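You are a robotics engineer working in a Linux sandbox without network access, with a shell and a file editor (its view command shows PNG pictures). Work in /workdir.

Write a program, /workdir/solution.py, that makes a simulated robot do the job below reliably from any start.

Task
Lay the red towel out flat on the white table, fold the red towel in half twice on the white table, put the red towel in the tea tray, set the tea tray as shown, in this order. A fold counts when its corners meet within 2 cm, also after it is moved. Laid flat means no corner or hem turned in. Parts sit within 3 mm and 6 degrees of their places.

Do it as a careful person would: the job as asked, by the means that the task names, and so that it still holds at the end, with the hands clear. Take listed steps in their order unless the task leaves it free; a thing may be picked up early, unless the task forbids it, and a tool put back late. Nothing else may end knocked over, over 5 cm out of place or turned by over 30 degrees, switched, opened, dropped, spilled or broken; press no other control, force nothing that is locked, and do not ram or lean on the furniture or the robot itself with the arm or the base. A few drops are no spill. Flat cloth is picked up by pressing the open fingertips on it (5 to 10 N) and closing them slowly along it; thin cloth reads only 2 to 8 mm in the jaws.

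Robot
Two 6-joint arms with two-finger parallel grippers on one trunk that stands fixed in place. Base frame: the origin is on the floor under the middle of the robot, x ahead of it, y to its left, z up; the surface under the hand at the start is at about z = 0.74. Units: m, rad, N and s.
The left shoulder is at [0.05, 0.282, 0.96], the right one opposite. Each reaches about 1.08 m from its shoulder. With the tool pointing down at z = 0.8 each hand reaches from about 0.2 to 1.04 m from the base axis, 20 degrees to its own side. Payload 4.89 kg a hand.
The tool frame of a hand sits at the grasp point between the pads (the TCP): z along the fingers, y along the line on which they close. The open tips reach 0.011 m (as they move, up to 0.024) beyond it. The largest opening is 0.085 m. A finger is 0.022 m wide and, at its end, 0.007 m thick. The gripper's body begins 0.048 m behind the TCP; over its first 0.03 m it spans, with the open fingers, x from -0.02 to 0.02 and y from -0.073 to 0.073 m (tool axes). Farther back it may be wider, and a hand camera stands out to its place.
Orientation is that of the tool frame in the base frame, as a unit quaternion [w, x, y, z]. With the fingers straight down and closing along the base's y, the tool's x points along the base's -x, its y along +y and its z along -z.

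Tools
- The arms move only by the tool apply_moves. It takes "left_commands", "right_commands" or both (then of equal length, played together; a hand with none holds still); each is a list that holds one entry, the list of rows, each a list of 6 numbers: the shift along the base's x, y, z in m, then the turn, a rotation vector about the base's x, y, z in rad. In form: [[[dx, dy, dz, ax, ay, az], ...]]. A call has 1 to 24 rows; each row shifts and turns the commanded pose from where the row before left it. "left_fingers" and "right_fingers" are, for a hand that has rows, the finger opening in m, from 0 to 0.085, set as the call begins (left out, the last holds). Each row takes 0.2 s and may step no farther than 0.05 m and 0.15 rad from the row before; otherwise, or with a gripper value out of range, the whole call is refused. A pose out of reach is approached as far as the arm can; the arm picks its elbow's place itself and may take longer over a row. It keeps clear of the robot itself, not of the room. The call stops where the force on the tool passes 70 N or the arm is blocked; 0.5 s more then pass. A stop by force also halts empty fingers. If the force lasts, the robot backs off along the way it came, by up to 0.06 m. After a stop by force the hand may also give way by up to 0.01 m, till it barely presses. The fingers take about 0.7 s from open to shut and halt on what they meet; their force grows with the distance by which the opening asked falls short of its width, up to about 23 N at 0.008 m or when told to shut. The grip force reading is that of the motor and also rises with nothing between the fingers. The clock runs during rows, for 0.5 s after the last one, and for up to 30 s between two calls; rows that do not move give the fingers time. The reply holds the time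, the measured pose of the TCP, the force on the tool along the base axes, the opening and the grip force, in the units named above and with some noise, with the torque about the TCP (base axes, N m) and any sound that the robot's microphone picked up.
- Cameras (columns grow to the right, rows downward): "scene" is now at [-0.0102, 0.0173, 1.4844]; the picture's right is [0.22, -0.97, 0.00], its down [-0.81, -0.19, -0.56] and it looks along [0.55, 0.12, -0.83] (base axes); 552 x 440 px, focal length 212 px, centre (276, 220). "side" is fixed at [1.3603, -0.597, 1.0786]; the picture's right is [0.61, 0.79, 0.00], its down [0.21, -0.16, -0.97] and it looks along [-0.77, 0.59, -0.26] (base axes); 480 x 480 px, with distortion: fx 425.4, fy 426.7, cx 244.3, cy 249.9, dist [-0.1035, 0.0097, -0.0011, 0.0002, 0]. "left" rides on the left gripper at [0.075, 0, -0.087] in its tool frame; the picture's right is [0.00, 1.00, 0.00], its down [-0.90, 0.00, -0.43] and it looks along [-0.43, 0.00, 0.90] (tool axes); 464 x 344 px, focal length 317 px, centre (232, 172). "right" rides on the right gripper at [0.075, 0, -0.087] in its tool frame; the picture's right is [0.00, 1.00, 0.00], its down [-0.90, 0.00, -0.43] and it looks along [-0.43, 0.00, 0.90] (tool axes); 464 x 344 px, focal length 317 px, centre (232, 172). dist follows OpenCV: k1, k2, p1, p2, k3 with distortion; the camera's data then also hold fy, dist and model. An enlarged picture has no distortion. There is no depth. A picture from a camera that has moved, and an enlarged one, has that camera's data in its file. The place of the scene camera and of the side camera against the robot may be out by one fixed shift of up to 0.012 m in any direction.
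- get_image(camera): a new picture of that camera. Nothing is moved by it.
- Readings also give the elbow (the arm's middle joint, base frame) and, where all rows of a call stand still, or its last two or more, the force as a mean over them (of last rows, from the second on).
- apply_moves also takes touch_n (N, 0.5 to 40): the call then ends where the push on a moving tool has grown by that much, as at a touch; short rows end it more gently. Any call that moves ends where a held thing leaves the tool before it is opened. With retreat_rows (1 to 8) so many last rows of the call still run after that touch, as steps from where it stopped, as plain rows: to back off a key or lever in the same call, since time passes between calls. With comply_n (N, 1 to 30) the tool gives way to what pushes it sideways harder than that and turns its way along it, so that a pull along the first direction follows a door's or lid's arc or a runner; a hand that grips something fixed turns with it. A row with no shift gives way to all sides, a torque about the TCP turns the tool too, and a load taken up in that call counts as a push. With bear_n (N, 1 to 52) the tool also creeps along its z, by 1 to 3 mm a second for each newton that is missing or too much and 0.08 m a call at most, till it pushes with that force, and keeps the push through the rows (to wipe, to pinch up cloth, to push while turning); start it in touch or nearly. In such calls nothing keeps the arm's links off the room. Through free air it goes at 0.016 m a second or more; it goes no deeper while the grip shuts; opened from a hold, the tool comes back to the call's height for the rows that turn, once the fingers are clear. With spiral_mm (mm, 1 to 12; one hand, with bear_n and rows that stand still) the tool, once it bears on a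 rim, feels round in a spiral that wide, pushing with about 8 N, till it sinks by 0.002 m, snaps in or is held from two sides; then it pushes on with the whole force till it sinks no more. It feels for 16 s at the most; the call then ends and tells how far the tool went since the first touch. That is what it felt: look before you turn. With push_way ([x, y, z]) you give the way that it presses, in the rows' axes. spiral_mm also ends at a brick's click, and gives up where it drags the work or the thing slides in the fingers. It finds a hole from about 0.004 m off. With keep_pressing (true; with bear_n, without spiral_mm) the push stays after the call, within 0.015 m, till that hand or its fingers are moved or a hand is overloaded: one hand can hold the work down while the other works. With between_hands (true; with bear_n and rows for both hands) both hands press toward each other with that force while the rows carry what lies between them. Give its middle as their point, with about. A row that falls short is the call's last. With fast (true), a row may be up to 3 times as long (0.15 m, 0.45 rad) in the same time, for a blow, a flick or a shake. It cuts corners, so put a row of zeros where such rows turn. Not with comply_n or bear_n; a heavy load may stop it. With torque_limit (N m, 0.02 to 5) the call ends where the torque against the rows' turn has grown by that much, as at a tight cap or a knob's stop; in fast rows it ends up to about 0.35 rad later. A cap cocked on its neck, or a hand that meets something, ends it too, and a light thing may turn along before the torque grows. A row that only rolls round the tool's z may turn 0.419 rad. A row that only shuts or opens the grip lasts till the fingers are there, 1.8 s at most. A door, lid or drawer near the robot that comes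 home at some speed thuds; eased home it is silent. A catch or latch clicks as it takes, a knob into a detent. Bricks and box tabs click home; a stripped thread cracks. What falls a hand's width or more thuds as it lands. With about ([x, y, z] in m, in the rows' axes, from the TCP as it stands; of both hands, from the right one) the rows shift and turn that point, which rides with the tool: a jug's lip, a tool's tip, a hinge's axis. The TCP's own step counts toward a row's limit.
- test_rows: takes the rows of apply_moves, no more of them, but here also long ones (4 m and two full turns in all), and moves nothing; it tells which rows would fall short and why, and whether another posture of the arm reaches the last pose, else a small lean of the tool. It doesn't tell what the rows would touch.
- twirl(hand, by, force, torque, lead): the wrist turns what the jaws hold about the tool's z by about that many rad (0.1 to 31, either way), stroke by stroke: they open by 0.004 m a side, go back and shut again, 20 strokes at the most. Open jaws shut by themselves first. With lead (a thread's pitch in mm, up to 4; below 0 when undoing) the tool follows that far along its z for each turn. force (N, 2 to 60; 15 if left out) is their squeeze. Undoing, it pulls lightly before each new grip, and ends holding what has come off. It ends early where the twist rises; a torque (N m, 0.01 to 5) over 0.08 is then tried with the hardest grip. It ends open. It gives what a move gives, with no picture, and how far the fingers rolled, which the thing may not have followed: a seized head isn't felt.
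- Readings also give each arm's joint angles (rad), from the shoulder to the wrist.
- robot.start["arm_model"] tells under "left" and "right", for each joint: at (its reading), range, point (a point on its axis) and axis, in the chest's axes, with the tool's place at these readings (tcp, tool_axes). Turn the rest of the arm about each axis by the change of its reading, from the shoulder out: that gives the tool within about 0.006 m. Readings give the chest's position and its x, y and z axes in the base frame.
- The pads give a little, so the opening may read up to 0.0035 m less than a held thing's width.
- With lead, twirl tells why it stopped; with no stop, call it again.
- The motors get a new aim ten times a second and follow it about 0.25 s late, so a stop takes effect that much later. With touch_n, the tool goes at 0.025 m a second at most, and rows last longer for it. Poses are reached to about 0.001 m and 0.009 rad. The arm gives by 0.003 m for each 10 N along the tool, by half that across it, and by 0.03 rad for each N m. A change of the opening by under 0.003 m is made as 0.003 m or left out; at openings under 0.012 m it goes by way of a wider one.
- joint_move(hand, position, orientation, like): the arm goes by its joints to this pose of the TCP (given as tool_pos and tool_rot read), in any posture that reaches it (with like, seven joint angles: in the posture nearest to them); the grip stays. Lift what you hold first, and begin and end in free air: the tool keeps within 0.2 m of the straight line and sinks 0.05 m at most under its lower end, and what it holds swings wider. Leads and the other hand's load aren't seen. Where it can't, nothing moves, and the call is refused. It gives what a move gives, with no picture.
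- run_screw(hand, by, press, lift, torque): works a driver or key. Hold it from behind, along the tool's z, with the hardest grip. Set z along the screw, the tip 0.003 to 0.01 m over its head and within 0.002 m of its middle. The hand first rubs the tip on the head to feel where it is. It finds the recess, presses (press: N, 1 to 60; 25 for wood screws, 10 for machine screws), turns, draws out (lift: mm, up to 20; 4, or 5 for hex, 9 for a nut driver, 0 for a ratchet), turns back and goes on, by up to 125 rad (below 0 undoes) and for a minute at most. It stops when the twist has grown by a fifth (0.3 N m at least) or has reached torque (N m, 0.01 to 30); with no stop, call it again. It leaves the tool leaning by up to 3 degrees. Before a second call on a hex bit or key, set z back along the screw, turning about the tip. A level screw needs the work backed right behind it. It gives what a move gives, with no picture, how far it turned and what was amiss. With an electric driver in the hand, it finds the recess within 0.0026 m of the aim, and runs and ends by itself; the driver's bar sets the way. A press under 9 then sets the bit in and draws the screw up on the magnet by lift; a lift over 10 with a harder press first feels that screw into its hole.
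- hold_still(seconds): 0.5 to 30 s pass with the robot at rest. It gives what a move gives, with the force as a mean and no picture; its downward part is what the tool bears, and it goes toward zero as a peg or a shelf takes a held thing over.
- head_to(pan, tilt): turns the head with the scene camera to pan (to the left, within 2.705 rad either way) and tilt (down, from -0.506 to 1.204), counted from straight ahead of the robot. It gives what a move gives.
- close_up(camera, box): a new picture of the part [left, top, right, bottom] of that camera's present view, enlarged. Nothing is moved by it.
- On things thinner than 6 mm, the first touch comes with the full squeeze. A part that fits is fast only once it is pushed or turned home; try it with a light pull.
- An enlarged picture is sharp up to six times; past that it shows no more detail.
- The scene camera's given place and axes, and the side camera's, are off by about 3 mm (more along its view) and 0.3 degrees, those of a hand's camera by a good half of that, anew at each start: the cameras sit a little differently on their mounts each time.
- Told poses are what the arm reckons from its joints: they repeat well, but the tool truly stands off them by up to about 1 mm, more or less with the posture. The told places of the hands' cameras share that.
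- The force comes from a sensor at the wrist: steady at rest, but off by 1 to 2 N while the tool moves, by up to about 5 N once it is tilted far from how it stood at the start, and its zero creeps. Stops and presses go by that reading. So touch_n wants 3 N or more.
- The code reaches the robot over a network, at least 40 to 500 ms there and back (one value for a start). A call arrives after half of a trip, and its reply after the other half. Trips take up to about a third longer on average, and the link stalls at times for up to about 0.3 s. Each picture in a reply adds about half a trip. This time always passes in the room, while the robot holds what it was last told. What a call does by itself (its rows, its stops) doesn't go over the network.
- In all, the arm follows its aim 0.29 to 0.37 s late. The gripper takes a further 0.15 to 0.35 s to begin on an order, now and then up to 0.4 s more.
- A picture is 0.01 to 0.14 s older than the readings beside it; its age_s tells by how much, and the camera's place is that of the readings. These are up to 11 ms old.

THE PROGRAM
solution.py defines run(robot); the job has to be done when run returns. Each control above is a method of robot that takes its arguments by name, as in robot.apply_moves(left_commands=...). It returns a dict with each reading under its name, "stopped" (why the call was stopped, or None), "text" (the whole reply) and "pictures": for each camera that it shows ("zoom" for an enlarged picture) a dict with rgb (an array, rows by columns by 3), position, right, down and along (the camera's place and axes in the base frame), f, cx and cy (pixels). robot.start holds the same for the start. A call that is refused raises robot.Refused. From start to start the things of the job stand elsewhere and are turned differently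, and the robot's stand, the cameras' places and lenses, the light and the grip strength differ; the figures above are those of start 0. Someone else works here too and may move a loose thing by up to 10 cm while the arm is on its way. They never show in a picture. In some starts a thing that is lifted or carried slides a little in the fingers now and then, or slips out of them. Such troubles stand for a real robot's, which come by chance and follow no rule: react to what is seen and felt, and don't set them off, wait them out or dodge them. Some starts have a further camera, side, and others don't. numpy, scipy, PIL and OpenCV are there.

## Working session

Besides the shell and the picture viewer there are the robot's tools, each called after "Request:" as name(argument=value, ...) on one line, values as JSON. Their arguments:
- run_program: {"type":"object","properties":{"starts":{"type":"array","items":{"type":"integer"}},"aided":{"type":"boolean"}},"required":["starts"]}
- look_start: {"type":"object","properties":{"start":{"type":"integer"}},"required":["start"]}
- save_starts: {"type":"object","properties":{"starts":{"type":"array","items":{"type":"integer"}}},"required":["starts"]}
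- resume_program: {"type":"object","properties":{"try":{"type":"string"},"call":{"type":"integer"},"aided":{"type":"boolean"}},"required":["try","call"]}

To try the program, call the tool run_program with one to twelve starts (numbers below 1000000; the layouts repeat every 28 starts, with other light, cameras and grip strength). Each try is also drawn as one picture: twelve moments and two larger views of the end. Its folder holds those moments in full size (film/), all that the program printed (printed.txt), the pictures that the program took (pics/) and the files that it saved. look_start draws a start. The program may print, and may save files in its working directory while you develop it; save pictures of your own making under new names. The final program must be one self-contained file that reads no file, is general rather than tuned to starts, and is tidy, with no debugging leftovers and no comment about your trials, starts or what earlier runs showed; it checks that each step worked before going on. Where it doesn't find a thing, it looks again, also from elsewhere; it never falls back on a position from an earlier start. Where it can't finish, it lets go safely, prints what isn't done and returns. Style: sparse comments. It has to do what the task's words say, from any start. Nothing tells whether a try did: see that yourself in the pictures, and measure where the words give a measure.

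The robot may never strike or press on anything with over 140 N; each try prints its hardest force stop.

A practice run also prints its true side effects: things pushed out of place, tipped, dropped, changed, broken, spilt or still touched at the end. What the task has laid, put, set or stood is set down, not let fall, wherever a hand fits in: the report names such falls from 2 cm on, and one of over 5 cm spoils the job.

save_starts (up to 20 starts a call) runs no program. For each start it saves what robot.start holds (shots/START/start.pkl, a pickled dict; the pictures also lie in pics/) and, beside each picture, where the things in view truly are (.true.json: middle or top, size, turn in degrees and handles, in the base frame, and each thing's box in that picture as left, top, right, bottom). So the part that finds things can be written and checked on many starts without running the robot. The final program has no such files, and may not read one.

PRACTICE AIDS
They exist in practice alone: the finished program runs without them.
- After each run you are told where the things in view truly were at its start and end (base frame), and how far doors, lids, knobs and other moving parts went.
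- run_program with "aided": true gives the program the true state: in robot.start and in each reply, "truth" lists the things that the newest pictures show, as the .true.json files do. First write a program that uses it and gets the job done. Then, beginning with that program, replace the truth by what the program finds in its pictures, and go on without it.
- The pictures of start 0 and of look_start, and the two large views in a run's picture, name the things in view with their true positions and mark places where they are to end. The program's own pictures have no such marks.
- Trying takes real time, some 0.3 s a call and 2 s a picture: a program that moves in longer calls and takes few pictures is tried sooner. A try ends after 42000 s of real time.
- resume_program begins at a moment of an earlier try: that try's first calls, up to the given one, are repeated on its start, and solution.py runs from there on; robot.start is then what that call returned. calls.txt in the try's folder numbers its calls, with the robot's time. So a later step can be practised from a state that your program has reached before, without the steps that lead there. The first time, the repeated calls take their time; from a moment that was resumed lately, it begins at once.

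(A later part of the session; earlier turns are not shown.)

```bash
cd /workdir && cat src/d_towel.py
```

```text
# ---------------------------------------------------------------- handling the towel

Pinch = namedtuple("Pinch", "opening inset")
SHALLOW = Pinch(0.042, 0.037)
DEEP = Pinch(0.048, 0.062)  # since a sharply bent tip keeps its crease
TRAILING = SHORT - 0.04  # cloth that hangs from a held hem
NEAR, FAR = 0.68, 0.99  # the free stretch of the table along x, from the tea set to the end of reach
ROUNDS, PATIENCE = 40, 10  # in all, and of turning the towel over before it is opened out anew
STRAIGHT, BRUSHED = 0.008, 0.013  # most that a flat hem strays from its line, and a tip that was brushed out
PARKED = pose((0.6, 0.27), 1.09)
HOIST = TABLE_Z + 0.79  # from this height the towel hangs with room for a level hand under it
HELD, PINCHED = 0.0008, 0.0018  # least opening with cloth in the jaws, and with a fold of it
# Height of the hand and its distance from the free end, as shares of the trailing length.
DRAPE = [(1.07, 0.0), (1.0, 0.0), (0.9, 0.2), (0.7, 0.48), (0.5, 0.69), (0.3, 0.85), (0.15, 0.93), (0.0, 1.0)]


def drape(end, way, length, drag):
    """Poses that lower hanging cloth so that its free end is trailed and never pushed."""
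    return [shifted(end, -way * (length * (1 - out) + drag * up), length * up) for up, out in DRAPE]


def level(hand, xy, z, roll=0.0):
    """A pose that points ahead with its pads upright and its camera below, or rolled from there."""
    yaw = -0.3 * SIDE[hand]
    return pose(xy, z, yaw - SIDE[hand] * roll, 1.4 * heading(yaw))


def lowest_tip(views, at):
    """The lowest point of the body that is red in all the views, of a towel that hangs over a place."""
    grid = Grid(at - 0.15, at + 0.15, 0.003)
    points = np.array([grid.points(z) for z in np.arange(HOIST - 0.58, HOIST - 0.2, grid.step)])
    body = points[largest(np.all([view.sample(redness(view), points) > 0.16 for view in views], 0))]
    if len(body) < 500:
        raise Trouble("the hanging towel is not in sight")
    rays = body - views[-1].origin
    rise = rays[:, 2] / np.linalg.norm(rays, axis=1)
    return body[rise < rise.min() + 0.015].mean(0)


def within_left_reach(corner):
    return dist(corner.at + 0.035 * corner.inward, (0.06, 0.42)) < 1.0


def table_edge(view):
    """The y of the table's right edge."""
    grid = Grid((0.66, -0.5), (0.95, 0.0), 0.002)
    points = grid.points(TABLE_Z)
    rgb = view.sample(view.rgb, points)
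    white = (rgb.max(2) - rgb.min(2) < 0.12 * rgb.max(2)) & (rgb.min(2) > 60) & view.sees(points)
    white = ndimage.binary_opening(white, np.ones((5, 3)))
    rows = white.any(1)
    if rows.mean() < 0.3:
        raise Trouble("the table is not in sight")
    return float(np.percentile(grid.y[white[rows].argmax(1)], 25))


class Towel:
    def __init__(self, arms):
        self.arms = arms
        self.edge = None  # y of the table's right edge
        self.mid = None  # y of the middle of the spread towel
        self.creased = False  # whether a tip had to be brushed out

    def park_left(self):
        if dist(self.arms.pose("left")[:3], PARKED[:3]) > 0.02:
            self.arms.travel({"left": PARKED}, 0.9, fingers=OPEN)

    def is_free(self, at):
        """Whether a hand can come down there without meeting the tea set or missing the table."""
        return NEAR - 0.015 - 0.06 * (at[1] < self.edge + 0.3) < at[0] < 1.1 and 0 < at[1] - self.edge < 0.54

    def survey(self):
        """The towel's outline, with further looks from elsewhere while it is not on the free stretch."""
        views = []
        for x, aside, lean in ((0.65, 0.0, 0.2), (0.4, -0.08, -0.15), (0.8, 0.12, 0.2)):
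            y = aside + (-0.06 if self.mid is None else self.mid)
            self.arms.travel({"left": PARKED, "right": pose((x, y), 1.14, lean=(lean, 0))},
                             0.95, fingers=OPEN, rest=1)
            views.append(self.arms.look("right"))
            try:
                if self.mid is None:
                    self.edge = table_edge(views[-1])
                    self.mid = self.edge + LONG / 2 + 0.022
                shape = Outline(views)
            except Trouble as trouble:
                print("Looking again:", trouble)
                continue
            if shape.area > 0.07 * LONG * SHORT and (len(views) > 1 or shape.middle[0] > NEAR + 0.04):
                return shape
        raise Trouble("the towel is not in sight")

    def inspect(self, shape):
        """A sharper outline, each hand looking down on its own side."""
        spots = {}
        for hand in HANDS:
            y = self.mid + SIDE[hand] * 0.165
            spots[hand] = pose((min(shape.middle[0] - 0.02, 0.82), y), 1.02, -SIDE[hand] * np.pi / 2,
                               (0.2, SIDE[hand] * 0.1))
        self.arms.travel(spots, 0.9, fingers=OPEN, rest=1)
        return Outline(shape.views + [self.arms.look(hand) for hand in HANDS])

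    def touch_pose(self, hand, at, facing):
        """A pose with both fingertips level on the cloth, closing across the way it faces."""
        # The left wrist has to lean away from the leaflet that stands beside the table's free stretch.
        least = min(0.4, 3.5 * (at[1] - self.mid - 0.155) + 1.8 * max(0.0, at[0] - 0.9)) if hand == "left" else -1.0
        liked = np.array([0.0, max(0.0, least + 0.1)])
        options = []
        for swerve in (0, -0.2, 0.2, -0.45, 0.45, -0.8, 0.8):
            for flip in (0, -np.pi, np.pi, -2 * np.pi, 2 * np.pi):
                yaw = bearing(facing) + swerve + flip
                for lean in np.arange(-0.5, 0.51, 0.05):
                    p = pose(at, CLOTH_Z, yaw, lean * heading(yaw))
                    if p[5] > least:
                        options.append((dist(p[4:], liked) + 1.5 * abs(swerve) + 0.4 * abs(np.sin(flip / 2)), p))
        options = [p for _, p in sorted(options, key=lambda option: option[0]) if can_roll(hand, p)]
        if not options or not self.is_free(at):
            raise Trouble("there is no room for the hand at a corner")
        return next((p for p in options if in_reach(hand, p)), eased(hand, options[0]))

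    def pinch(self, spots, opening, newtons):
        """Pinch up the cloth at each spot; tells which hands hold some."""
        arms = self.arms
        short_by = 0.013 * (opening / OPEN) ** 2
        arms.move({hand: [shifted(p, z=0.04), shifted(p, z=0.003 - short_by)]
                   for hand, p in spots.items()}, speed=0.12, fingers=opening)
        arms.grip(spots, opening, 4, bear_n=newtons)
        arms.grip(spots, 0.0, 4, bear_n=newtons)
        arms.play({hand: [[0, 0, 0.012, 0, 0, 0]] * 2 for hand in spots})
        return [hand for hand in spots if arms.width(hand) > PINCHED]

    def take(self, corners, shape, pinch=SHALLOW):
        """Take a corner in each of the given hands."""
        corners = dict(corners)
        opening, inset = pinch

        def spots():
            return {hand: self.touch_pose(hand, c.at + inset * heading(bearing(c.inward) + 0.22 * c.side),
                                          hem_way(c, c.side)) for hand, c in corners.items()}

        for _ in range(3):
            self.arms.travel({hand: shifted(p, z=0.12) for hand, p in spots().items()},
                             0.88, fingers=OPEN, rest=1)
            for hand, expected in corners.items():
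                close = Outline(shape.views + [self.arms.look(hand)])
                near = [c._replace(side=expected.side) for c in close.corners(widest=3.0)
                        if dist(c.at, expected.at) < 0.05]
                if not near:
                    raise Trouble("a corner is not where it was")
                corners[hand] = min(near, key=lambda c: c.angle + 20 * dist(c.at, expected.at))
            for hand in self.pinch(spots(), opening, 8):
                del corners[hand]
            if not corners:
                return
            self.arms.grip(corners, opening, 2)
            opening, inset = opening + 0.006, inset + 0.004
        raise Trouble("a corner could not be pinched")

    def holding(self, hands):
        if any(self.arms.width(hand) < HELD for hand in hands):
            raise Trouble("the towel slipped out of the fingers")

    def carry(self, paths, speed=0.15, **options):
        self.arms.move(paths, speed, **options)
        self.holding(paths)

    def stretch(self, x, z, yaws, most):
        """Lift the towel in both hands and draw it taut; tells the gap between the hands."""
        arms = self.arms
        gap = min(dist(arms.pose("left")[:3], arms.pose("right")[:3]), most) - 0.015
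        left = self.mid + 0.2
        self.carry({"left": pose((x, left), z, yaws["left"], (0, 0.15)),
                    "right": pose((x, left - gap), z, yaws["right"])}, rest=2)
        taut = arms.feel("right", shifted(arms.pose("right"), (gap - most) * Y), 3.0)
        self.holding(HANDS)
        return dist(*(arms.pose(hand)[:2] for hand in HANDS)) - 0.006 * taut

    def trail(self, end, z, leans, way, drag):
        """Draw the held hem taut and trail the towel onto the table, the hem's middle ending at a place."""
        yaws = {hand: -SIDE[hand] * np.pi / 2 for hand in HANDS}
        gap = self.stretch(np.clip(end[0] - way * (TRAILING + drag), NEAR + 0.06, 0.88), CLOTH_Z + SHORT + 0.01,
                           yaws, LONG - 0.03)
        paths = {hand: drape(pose(end + SIDE[hand] * gap / 2 * Y, z, yaws[hand], lean), way * X, TRAILING, drag)
                 for hand, lean in zip(HANDS, leans)}
        self.carry({hand: path[0] for hand, path in paths.items()}, rest=3)
        self.carry(paths, 0.13)

    def lay_away(self, corners, shape):
        """Take a hem and carry it away, so that the opposite hem lands near and straight."""
        self.take(corners, shape)
        self.trail((FAR, self.mid + 0.012), CLOTH_Z + 0.008, ((0.5, 0.4), (0.35, 0)), 1, FAR - NEAR + 0.015 - TRAILING)
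        self.arms.grip(HANDS, 0.03, 3)
        self.arms.shift(HANDS, 0.02 * X, 0.07)

    def lay_toward(self, corners, shape):
        """Take the straight near hem, trail the towel out beyond it and wipe the pinches flat."""
        arms, opening = self.arms, SHALLOW.opening
        pull, back = opening / 2 + 0.015, 0.016
        self.take(corners, shape)
        self.trail((NEAR + 0.03 + pull - back, self.mid), CLOTH_Z + 0.017, ((0, 0.25), (0, 0)), -1, 0.08)
        arms.shift(HANDS, back * X, -0.014, speed=0.05)
        for part in (0.0, 0.6, 1.0):
            arms.grip(HANDS, part * opening, 3, bear_n=6)
        arms.play({hand: [[-pull / 4, 0.001 * SIDE[hand], 0, 0, 0, 0]] * 4 for hand in HANDS}, bear_n=4)
        arms.shift(HANDS, z=0.07)

    def left_view(self):
        self.arms.travel({"left": pose((0.77, self.mid + 0.14), 1.07, -np.pi / 2, (0.1, 0.08))},
                         0.9, fingers=OPEN, rest=1)
        return Outline([self.arms.look("left")])

    def best_hem(self, shape, corners, liked, least=0.45):
        """Two corners with a long hem lying on top between them; of two hems the near (1) or the far (-1)."""
        best, best_rank = None, -np.inf
        for left, right in permutations(corners, 2):
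            length, way = dist(left.at, right.at), unit(left.at - right.at)
            if not 0.34 < length < LONG + 0.03 or way[1] < 0.5 or not within_left_reach(left):
                continue
            line = np.linspace(right.at, left.at, 21)[3:-2]
            for side in (1, -1):
                inward = -side * left_of(way)
                bare = np.mean(TOP.at(shape.mask, line - 0.04 * inward) < 0.5)
                score = min(shape.along_stripes(line + 0.035 * inward, way), bare + 0.45)
                score -= sum(0.25 * max(0.0, c.angle - 1.7) for c in (left, right)) + 1.5 * max(0, 0.43 - length)
                if score > least and score + 0.25 * side * liked > best_rank:
                    best_rank = score + 0.25 * side * liked
                    best = {"left": left._replace(side=side), "right": right._replace(side=-side)}
        return best

    def free_corners(self, shape):
        return [c for c in shape.corners(widest=2.6) if self.is_free(c.at + 0.035 * c.inward)]

    def grab(self, shape):
        """Lift the towel in the right hand, by any part of it."""
        arms = self.arms
        depth = cv2.distanceTransform(shape.mask.astype(np.uint8), cv2.DIST_L2, 5)
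        depth *= (TOP.y > self.edge + 0.02) & ((TOP.y < self.edge + 0.25) | (TOP.x[:, None] > NEAR))
        if not depth.any():
            raise Trouble("the towel is out of reach")
        spot = eased("right", pose(TOP.place(np.unravel_index(depth.argmax(), depth.shape)), CLOTH_Z))
        arms.travel({"right": shifted(spot, z=0.1)}, 0.9, fingers=0.05)
        arms.feel("right", shifted(spot, z=-0.01), 6)
        for opening in (0.05, 0.0):
            arms.grip(["right"], opening, 4, bear_n=8)
        self.carry({"right": shifted(spot, z=0.4)}, 0.22)

    def take_lowest(self, holder, taker):
        """Take the hanging towel's lowest tip by its faces; tells how far it hung below the other hand."""
        arms = self.arms
        at = np.array([0.8, self.mid - 0.02 + 0.06 * SIDE[holder]])
        self.carry({holder: level(holder, at, HOIST, 2.5)}, 0.22)
        for _ in range(3):
            views = []
            for yaw in -SIDE[taker] * np.array([0.55, 0.0, 0.3]):
                arms.move({taker: pose(at - 0.24 * heading(yaw), HOIST - 0.4, yaw, 1.2 * heading(yaw))},
                          fingers=OPEN, rest=2)
                views.append(arms.look(taker))
            tip = lowest_tip(views, at)
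            jaws = level(taker, tip, tip[2] + 0.008)
            way = unit(jaws[4:])
            arms.move({taker: [shifted(jaws, -0.08 * way, -0.015), shifted(jaws, 0.018 * way, -0.015),
                               shifted(jaws, 0.018 * way)]}, 0.15, rest=1)
            arms.grip([taker], 0.0, 5)
            self.holding([holder])
            if arms.width(taker) > HELD:
                return HOIST - tip[2]
        raise Trouble("the hanging tip could not be taken")

    def hand_over(self, holder, taker):
        """Bring the lower hand up past the upper one, which then lets go."""
        at = {hand: np.array([0.8, self.mid - 0.06 + 0.11 * SIDE[hand]]) for hand in HANDS}
        aside = level(holder, at[holder], HOIST - 0.22, 2.5)
        self.carry({holder: aside, taker: [level(taker, at[taker], HOIST - 0.22, 1.6),
                                           level(taker, at[taker], HOIST - 0.08, 2.5)]}, 0.2)
        self.arms.grip([holder], OPEN, 4)
        self.arms.move({holder: shifted(aside, -0.2 * X)})

    def take_diagonal(self):
        """Pass the hanging towel from hand to hand till they hold opposite corners."""
        for holder, taker in 3 * [HANDS[::-1], HANDS]:
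            if self.take_lowest(holder, taker) > LONG + 0.015:
                return
            self.hand_over(holder, taker)
        raise Trouble("the towel does not hang by a corner")

    def lay_diagonal(self, way):
        """Draw two opposite corners apart and lay them down, the two loose ones trailing."""
        yaws = {hand: -SIDE[hand] * np.pi / 2 for hand in HANDS}
        gap = self.stretch(0.82 - 0.06 * way, CLOTH_Z + 0.3, yaws, np.hypot(LONG, SHORT) - 0.04)
        end = np.array([0.85 + 0.12 * way, self.mid + 0.2])
        ends = {"left": pose(end, CLOTH_Z + 0.01, yaws["left"], (0.3, 0.35) if way > 0 else (0, 0.25)),
                "right": pose(end - gap * Y, CLOTH_Z + 0.02, yaws["right"])}
        self.carry({hand: drape(p, way * X, 0.24, 0.035) for hand, p in ends.items()})
        self.arms.grip(["left"], 0.05, 3)
        return end

    def open_out(self, shape):
        """From a heap: lay it down by two opposite corners, which bares a long hem, and lay it out by that hem."""
        self.grab(shape)
        for way, least in ((-1, 0.2), (1, 0.2), (-1, -0.3)):
            self.take_diagonal()
            laid = self.lay_diagonal(way)
            shape = self.left_view()
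            in_hand = Corner(self.arms.pose("right")[:2] - 0.015 * Y, Y, 0.0)
            loose = [c for c in self.free_corners(shape) if dist(c.at, in_hand.at) > 0.34 and dist(c.at, laid) > 0.1]
            hem = self.best_hem(shape, loose + [in_hand], -1, least)
            if hem:
                return self.lay_away({"left": hem["left"]}, shape)
        raise Trouble("no hem lies bare")

    def is_flat(self, shape, slack=BRUSHED):
        frame = shape.frame()
        lack = np.tile([SHORT, LONG], 2) - sides(frame)
        return lack[0::2].max() < 0.011 and lack[1::2].max() < 0.015 and shape.dents(frame).max() < slack

    def near_hem_is_straight(self, shape, slack):
        frame = shape.frame()
        return shape.dents(frame)[[0, 3]].max() < slack and sides(frame)[3] > LONG - 0.018

    def hooked(self, shape, among):
        """The corners where just the tip is turned in."""
        frame = shape.frame()
        return [k for k in among if STRAIGHT <= shape.dents(frame)[k] < 0.026
                and shape.dents(frame, 0.045)[k] < STRAIGHT and self.is_free(frame[k] + 0.04 * bisector(frame, k))]

    def brush(self, shape, k):
        """Hold the towel down with one hand and sweep the other's fingertips out over a corner."""
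        arms, frame = self.arms, shape.frame()
        holder, wiper = HANDS if k < 2 else HANDS[::-1]
        inward, inset = bisector(frame, k), 2 * shape.dents(frame)[k] + 0.024
        end = eased(wiper, pose(frame[k], CLOTH_Z + 0.006, -SIDE[wiper] * np.pi / 2,
                                (0.5 * (k == 2), 0.4 * (wiper == "left"))))
        spots = {holder: pose(frame[k] + 0.33 * unit(frame.mean(0) - frame[k] + 0.2 * inward),
                              CLOTH_Z + 0.006, -SIDE[holder] * np.pi / 2),
                 wiper: shifted(end, inset * inward)}
        arms.travel({hand: shifted(p, z=0.03) for hand, p in spots.items()}, 0.86, fingers=0.0)
        arms.move(spots, 0.08)
        arms.grip(HANDS, 0.0, 6, bear_n=5)
        arms.play({wiper: [[0, 0, 0.0045, 0, 0, 0]] + [[*(-inward * inset / 8), 0, 0, 0, 0]] * 8})
        arms.shift(HANDS, z=0.07)
        self.creased = True

    def let_go(self):
        """Bring whatever cloth is held down to the table and open the hands."""
        arms = self.arms
        hands = [hand for hand in HANDS if HELD < arms.width(hand) < 0.016]
        if not hands:
            return
        for hand in set(HANDS) - set(hands):
            arms.travel({hand: pose((0.6, 0.27 * SIDE[hand]), 1.09)}, 0.95, fingers=OPEN)
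        gap = min(dist(*(arms.pose(hand)[:2] for hand in HANDS)), 0.4) if len(hands) == 2 else 0.0
        paths = {}
        for hand in hands:
            here = arms.pose(hand)
            end = pose((NEAR + 0.06, self.mid + SIDE[hand] * gap / 2), CLOTH_Z + 0.015, here[3],
                       (0, 0.25 * (hand == "left")))
            paths[hand] = [shifted(here, z=max(0.03, 1.0 - here[2]))] + drape(end, -X, 0.2, 0.0)
        arms.move(paths, 0.18)
        arms.grip(hands, 0.05, 3)

    def lay_flat(self):
        """Turn the towel over by its near hem till that hem lands straight, then lay it out by that hem."""
        patience, laid, hooks, before = PATIENCE, None, [], 1.0
        for _ in range(ROUNDS):
            try:
                self.let_go()
                shape = self.survey()
                covered, slack = shape.area / (LONG * SHORT), BRUSHED if hooks else STRAIGHT
                if covered > 0.75:
                    shape = self.inspect(shape)
                    if laid == "toward" and self.is_flat(shape, slack):
                        return shape
                trailed = {"away": (0, 3), "toward": range(4)}.get(laid, ())
                hooks = self.hooked(shape, trailed) if covered > 0.75 and not hooks else []
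                for k in hooks:
                    self.brush(shape, k)
                if hooks:
                    continue
                hopeful = patience > 0 and covered > min(0.66, before + 0.08)
                hem = hopeful and self.best_hem(shape, self.free_corners(shape), 1)
                patience, before = (patience - 1, covered) if hem else (PATIENCE, 0.0)
                ready = laid == "away" and covered > 0.75 and self.near_hem_is_straight(shape, slack)
                laid = "toward" if hem and ready and hem["left"].side > 0 else "away"
                if not hem:
                    self.open_out(shape)
                elif laid == "toward":
                    self.lay_toward(hem, shape)
                else:
                    self.lay_away(hem, shape)
            except Trouble as trouble:
                print("Trying again:", trouble)
                patience, laid = patience - 2, None
        raise Trouble("the towel does not lie flat")
```

```bash
cd /workdir && cat src/a_base.py src/b_arms.py src/c_outline.py
```

```text
"""Lay the red towel flat, fold it twice, put it in the tea tray and set the tray."""
from collections import namedtuple
from contextlib import suppress
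from itertools import permutations

import cv2
import numpy as np
from scipy import ndimage, signal
from scipy.spatial.transform import Rotation

HANDS = ("left", "right")
SIDE = {"left": 1, "right": -1}
TABLE_Z = 0.74
CLOTH_Z = TABLE_Z + 0.002
OPEN = 0.085
TIP = 0.024  # shut fingertips beyond the TCP
DOWN = np.diag([-1.0, 1.0, -1.0])
X, Y = np.eye(2)


class Trouble(Exception):
    """A step did not work."""


def turn(x=0.0, y=0.0, z=0.0):
    return Rotation.from_rotvec([x, y, z]).as_matrix()


def unit(v):
    return np.asarray(v, float) / max(np.linalg.norm(v), 1e-9)


def heading(angle):
    return np.array([np.cos(angle), np.sin(angle)])


def bearing(v):
    return float(np.arctan2(v[1], v[0]))


def left_of(v):
    return np.array([-v[1], v[0]])


def wrap(angle):
    return (angle + np.pi) % (2 * np.pi) - np.pi


def dist(a, b):
    return float(np.linalg.norm(np.subtract(a, b)))


def disc(radius):
    r = int(round(radius))
    return (np.hypot(*np.mgrid[-r:r + 1, -r:r + 1]) <= r + 0.3).astype(np.uint8)


class View:
    """A hand-camera picture with its geometry."""

    def __init__(self, picture, opening=OPEN):
        self.rgb = self.balanced(np.asarray(picture["rgb"], np.float32))
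        self.origin = np.asarray(picture["position"], float)
        self.axes = np.array([picture["right"], picture["down"], picture["along"]], float)
        self.f = picture["f"]
        self.centre = np.array([picture["cx"], picture["cy"]]) - 0.5
        rows, cols = np.indices(self.rgb.shape[:2])
        below, beside = (rows - self.centre[1]) / self.f, abs(cols - self.centre[0]) / self.f
        above_fingers = below < 0.05 + 8 * opening ** 2
        self.clear = (above_fingers | (beside < 4 * opening - 0.025)).astype(np.float32)

    @staticmethod
    def balanced(rgb):
        """The picture with the colour cast of the table taken out."""
        px = rgb.reshape(-1, 3)
        px = px[(px.max(1) > 90) & (px.max(1) < 252)]
        tint = 1 - px.min(1) / px.max(1)
        grey = px[tint < np.clip(np.percentile(tint, 10) + 0.07, 0.22, 0.36)] if len(px) else px
        if len(grey) < 500:
            return rgb
        cast = np.median(grey / grey.mean(1, keepdims=True), axis=0)
        clipped = np.clip((rgb.min(2, keepdims=True) - 235) / 20, 0, 1)
        return (rgb / (cast + (1 - cast) * clipped)).astype(np.float32)

    def project(self, points):
        d = (np.asarray(points, float) - self.origin) @ self.axes.T
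        return self.centre + self.f * d[..., :2] / np.maximum(d[..., 2:], 1e-3)

    def sample(self, image, points):
        uv = self.project(points).astype(np.float32)
        flat = uv.reshape(-1, uv.shape[-2], 2)
        got = cv2.remap(image, flat[..., 0], flat[..., 1], cv2.INTER_LINEAR)
        return got.reshape(uv.shape[:-1] + image.shape[2:])

    def sees(self, points):
        return self.sample(self.clear, points) > 0.99


class Grid:
    """Square cells on a level plane; rows run along x and columns along y."""

    def __init__(self, low, high, step):
        self.low, self.step = np.asarray(low, float), step
        self.x = np.arange(low[0], high[0], step)
        self.y = np.arange(low[1], high[1], step)

    def points(self, z):
        x, y = np.meshgrid(self.x, self.y, indexing="ij")
        return np.stack([x, y, np.full_like(x, z)], -1)

    def place(self, cells):
        return self.low + self.step * np.asarray(cells, float)

    def at(self, image, xy):
        cells = np.moveaxis((np.asarray(xy) - self.low) / self.step, -1, 0)
        return ndimage.map_coordinates(image.astype(np.float32), cells, order=1)


# ---------------------------------------------------------------- arms

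def pose(xy, z, yaw=0.0, lean=(0.0, 0.0)):
    """Place of the shut fingertips, the way the camera faces, and the way the fingertips lean."""
    return np.array([xy[0], xy[1], z, yaw, lean[0], lean[1]], float)


def shifted(p, xy=(0.0, 0.0), z=0.0):
    return p + pose(xy, z)


def rotation(p):
    return turn(x=p[5], y=-p[4]) @ turn(z=p[3]) @ DOWN


def tcp(p):
    return p[:3] - TIP * rotation(p)[:, 2]


def arm_span(hand, p):
    """How far the arm's two long links stretch for a pose, and their bearing."""
    along = rotation(p)[:, 2]
    wrist = tcp(p) - 0.242 * along - [0.06, 0.42 * SIDE[hand], 0.96]
    pan = bearing(wrist) + SIDE[hand] * np.arcsin(min(1, 0.134 / np.linalg.norm(wrist[:2])))
    joint = wrist - 0.1 * unit(np.cross(along, [-np.sin(pan), np.cos(pan), 0]))
    return np.hypot(joint[:2] @ heading(pan), joint[2]), pan


def in_reach(hand, p):
    return arm_span(hand, p)[0] < 0.803


def can_roll(hand, p):
    return abs(arm_span(hand, p)[1] - p[3]) < 2.9


def eased(hand, p, away=None):
    """The pose, leaned outward as far as the arm needs to reach it."""
    if away is None:
        away = unit([p[0], max(0.0, p[1] - 0.42 * SIDE[hand])])
    options = [p + pose((0, 0), 0, lean=more * away) for more in np.arange(0, max(1.3 - p[4], 0.01), 0.03)]
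    return next((q for q in options if in_reach(hand, q)),
                min(options, key=lambda q: arm_span(hand, q)[0]))


def viewpoint(hand, at, height, yaw=0.0, least=-0.25):
    """A pose whose camera, at a height over the table, looks as steeply down on a place as reach allows."""
    for lean in np.arange(least, 0.8, 0.05):
        back = height * np.tan(0.25 + lean) - 0.111 * np.sin(lean) - 0.075 * np.cos(lean)
        p = pose(at - back * heading(yaw), TABLE_Z + height - 0.111 * np.cos(lean) + 0.075 * np.sin(lean),
                 yaw, lean * heading(yaw))
        if in_reach(hand, p):
            break
    return p


class Arms:
    def __init__(self, robot):
        self.robot = robot
        self.now = dict(robot.start)

    def call(self, tool, **args):
        try:
            reply = getattr(self.robot, tool)(**args)
        except self.robot.Refused as refusal:
            raise Trouble(f"{tool} was refused: {refusal}") from refusal
        self.now.update(reply)
        return reply

    def width(self, hand):
        return self.now[hand + "_grip_width"]

    def force(self, hand):
        return np.array(self.now[hand + "_contact_force"])

    def pose(self, hand):
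        w, x, y, z = self.now[hand + "_tool_rot"]
        axes = Rotation.from_quat([x, y, z, w]).as_matrix()
        tips = np.array(self.now[hand + "_tool_pos"]) + TIP * axes[:, 2]
        lean = unit(axes[:2, 2]) * np.arctan2(np.linalg.norm(axes[:2, 2]), -axes[2, 2])
        yaw = bearing((turn(x=lean[1], y=-lean[0]).T @ axes @ DOWN)[:, 0])
        joints = self.now[hand + "_joint angles"]
        rolled = SIDE[hand] * (joints[-1] - joints[0])
        return pose(tips, tips[2], rolled + wrap(yaw - rolled), lean)

    def look(self, hand):
        return View(self.call("get_image", camera=hand)["pictures"][hand], self.width(hand))

    def rows(self, paths, speed):
        """Rows that take the hands through their poses in step, and the poses at which they end."""
        trails = {hand: [self.pose(hand)] for hand in paths}
        for k in range(max(len(path) for path in paths.values())):
            legs = {hand: (trails[hand][-1], eased(hand, path[min(k, len(path) - 1)]))
                    for hand, path in paths.items()}
            count = 1
            for a, b in legs.values():
                way, swing = dist(a[:3], b[:3]), dist(a[3:], b[3:])
                count = max(count, way / (0.2 * speed), (way + TIP * swing) / 0.049, swing / 0.135)
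            for hand, (a, b) in legs.items():
                trails[hand] += list(np.linspace(a, b, int(np.ceil(count)) + 1)[1:])
        rows = {}
        for hand, trail in trails.items():
            turns = Rotation.from_matrix([rotation(p) for p in trail])
            steps = np.diff([tcp(p) for p in trail], axis=0)
            rows[hand] = np.hstack([steps, (turns[1:] * turns[:-1].inv()).as_rotvec()]).tolist()
        return rows, {hand: trail[-1] for hand, trail in trails.items()}

    def play(self, rows, fingers=None, **options):
        """Run rows; tells why they were stopped, if they were."""
        for first in range(0, max(map(len, rows.values())), 24):
            args = {hand + "_commands": [part[first:first + 24]] for hand, part in rows.items()}
            if fingers is not None:
                args.update({hand + "_fingers": float(fingers) for hand in rows})
            reply = self.call("apply_moves", **args, **options)
            if reply["stopped"] or "out of reach" in reply["text"]:
                break
        return reply["stopped"]

    def move(self, paths, speed=0.25, fingers=None, rest=0):
        paths = {hand: np.atleast_2d(path) for hand, path in paths.items()}
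        for _ in range(2):
            rows, ends = self.rows(paths, speed)
            stopped = self.play({hand: part + [[0.0] * 6] * rest for hand, part in rows.items()}, fingers)
            if not (stopped and "in row 1 " in stopped and "left the tool" in stopped):
                break
        if stopped:
            raise Trouble(stopped)
        for hand, end in ends.items():
            if dist(self.pose(hand)[:3], end[:3]) > 0.025:
                raise Trouble(f"the {hand} hand fell short")

    def feel(self, hand, goal, newtons, speed=0.05):
        """Creep toward a pose; tells whether something resisted on the way."""
        rows, _ = self.rows({hand: [goal]}, speed)
        stopped = self.play(rows, touch_n=newtons)
        if stopped and "left the tool" in stopped:
            raise Trouble(stopped)
        return bool(stopped)

    def grip(self, hands, opening, rows=4, **options):
        self.play({hand: [[0.0] * 6] * rows for hand in hands}, opening, **options)

    def shift(self, hands, xy=(0.0, 0.0), z=0.0, **options):
        self.move({hand: shifted(self.pose(hand), xy, z) for hand in hands}, **options)

    def travel(self, goals, height, **options):
        """Go to poses by way of a safe height."""
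        paths = {}
        for hand, goal in goals.items():
            here = self.pose(hand)
            paths[hand] = [shifted(p, z=max(0.0, height - p[2])) for p in (here, goal)] + [goal]
        self.move(paths, **options)


# ---------------------------------------------------------------- seeing the towel

LONG, SHORT = 0.455, 0.312
TOP = Grid((0.2, -0.5), (1.3, 0.5), 0.001)
# side: 1 or -1 as the long hem runs to the right or to the left of the way inward, 0 where that is not known
Corner = namedtuple("Corner", "at inward angle side", defaults=[0])


def redness(view):
    r, g, b = np.moveaxis(cv2.GaussianBlur(view.rgb, (0, 0), 0.6), 2, 0)
    return (r - g - 1.5 * abs(g - b)) / (r + 25) * (r > 45)


def closed(mask):
    return cv2.morphologyEx(mask.astype(np.uint8), cv2.MORPH_CLOSE, disc(8)) > 0


def largest(mask):
    labels, count = ndimage.label(mask)
    if not count:
        return mask
    return ndimage.binary_fill_holes(labels == np.bincount(labels[mask]).argmax())


def sides(frame):
    return np.linalg.norm(frame - np.roll(frame, -1, 0), axis=1)


def bisector(frame, k):
    """The way into a frame from one of its corners."""
    return unit(unit(frame[k - 1] - frame[k]) + unit(frame[(k + 1) % 4] - frame[k]))


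def hem_way(corner, side):
    return heading(bearing(corner.inward) - side * np.pi / 4)


class Shape:
    """A patch of the table's grid."""

    def __init__(self, mask, name):
        self.mask = largest(mask)
        self.area = self.mask.sum() * TOP.step ** 2
        if self.area < 0.003:
            raise Trouble(f"the {name} is not in sight")
        contours, _ = cv2.findContours(self.mask.astype(np.uint8), cv2.RETR_EXTERNAL,
                                       cv2.CHAIN_APPROX_NONE)
        self.cells = contours[0][:, 0, ::-1]
        self.rim = TOP.place(self.cells)
        self.middle = TOP.place(np.argwhere(self.mask).mean(0))

    def frame(self):
        """The corners of the straight-sided figure that fits the rim, from near right anticlockwise."""
        box = cv2.boxPoints(cv2.minAreaRect(self.rim.astype(np.float32))).astype(float)
        box = np.array(sorted(box, key=lambda p: bearing(p - box.mean(0))))
        lines = []
        for a, b in zip(box, np.roll(box, -1, 0)):
            way = unit(b - a)
            along, off = (self.rim - a) @ way / dist(a, b), (self.rim - a) @ left_of(way)
            side = self.rim[(abs(along - 0.5) < 0.42) & (off < 0.035)]
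            if len(side) < 20:
                return box
            line = cv2.fitLine(side.astype(np.float32) * 500, cv2.DIST_HUBER, 0, 0.01, 0.001).ravel()
            lines.append((left_of(line[:2]), left_of(line[:2]) @ line[2:] / 500))
        return np.array([np.linalg.solve([m, n], [p, q])
                         for (m, p), (n, q) in zip(lines[-1:] + lines, lines)], float)

    def dents(self, frame, skip=0.0):
        """For each corner of the frame, how far the cloth falls short of the frame's sides around it."""
        gap = cv2.distanceTransform((~self.mask).astype(np.uint8), cv2.DIST_L2, 5) * TOP.step
        return np.array([max(TOP.at(gap, np.linspace(at + skip * unit(to - at), (at + to) / 2, 80)).max()
                             for to in (frame[k - 1], frame[k - 3])) for k, at in enumerate(frame)])


class Outline(Shape):
    """The towel's shape on the table, each cell taken from the nearest view that sees it."""

    def __init__(self, views, z=CLOTH_Z):
        self.views = list(views)
        points = TOP.points(z)
        self.red = np.zeros(points.shape[:2], np.float32)
        hems = np.zeros_like(self.red)
        nearest = np.full(self.red.shape, np.inf)
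        for view in self.views:
            image = np.maximum(redness(view), 0)
            thin = cv2.morphologyEx(image, cv2.MORPH_TOPHAT, disc(3))
            away = np.linalg.norm(points - view.origin, axis=2)
            used = view.sees(points) & (away < nearest)
            self.red[used], hems[used] = view.sample(image, points)[used], view.sample(thin, points)[used]
            nearest[used] = away[used]
        self.seen = np.isfinite(nearest)
        solid = largest(closed(cv2.morphologyEx((self.red > 0.24).astype(np.uint8), cv2.MORPH_OPEN, disc(2))))
        near = cv2.dilate(solid.astype(np.uint8), disc(12)) > 0
        # The outer stripes are as white as the table; only a thin red hem bounds them.
        super().__init__(closed(near & ((self.red > 0.24) | (hems > 0.045))), "towel")

    def corners(self, radius=35, widest=2.3):
        """Points of the rim with little cloth around them."""
        kernel = disc(radius).astype(np.float32)
        share = cv2.filter2D(self.mask.astype(np.float32), -1, kernel / kernel.sum())
        angles = 2 * np.pi * share[tuple(self.cells.T)]
        offsets = np.argwhere(kernel) - radius
        found = []
        for k in np.argsort(angles):
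            if angles[k] > widest:
                break
            if all(dist(self.rim[k], other.at) > 0.04 for other in found):
                around = tuple(np.clip(self.cells[k] + offsets, 0, np.array(self.mask.shape) - 1).T)
                if self.seen[around].mean() > 0.8:
                    found.append(Corner(self.rim[k], unit(offsets[self.mask[around]].mean(0)), angles[k]))
        return found

    def contrast(self, points, way):
        """How strongly the colour changes around points, going the given way."""
        inner = cv2.erode(self.mask.astype(np.uint8), disc(4))
        slope = sum(part * ndimage.gaussian_filter(self.red, 1.5, order=order)
                    for part, order in zip(way, ((1, 0), (0, 1))))
        return TOP.at(cv2.blur((inner * slope) ** 2, (41, 41)), points)

    def along_stripes(self, points, way):
        """The share of points where the stripes run the given way."""
        ahead, aside = self.contrast(points, way), self.contrast(points, left_of(way))
        return float(np.mean((aside > 3.5 * ahead) & (TOP.at(self.mask, points) > 0.5)))

    def with_side(self, corner):
        """The corner with its long hem, along which the stripes run."""
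        spot = [corner.at + 0.035 * corner.inward]
        return corner._replace(side=min((1, -1), key=lambda side: self.contrast(spot, hem_way(corner, side))[0]))
```

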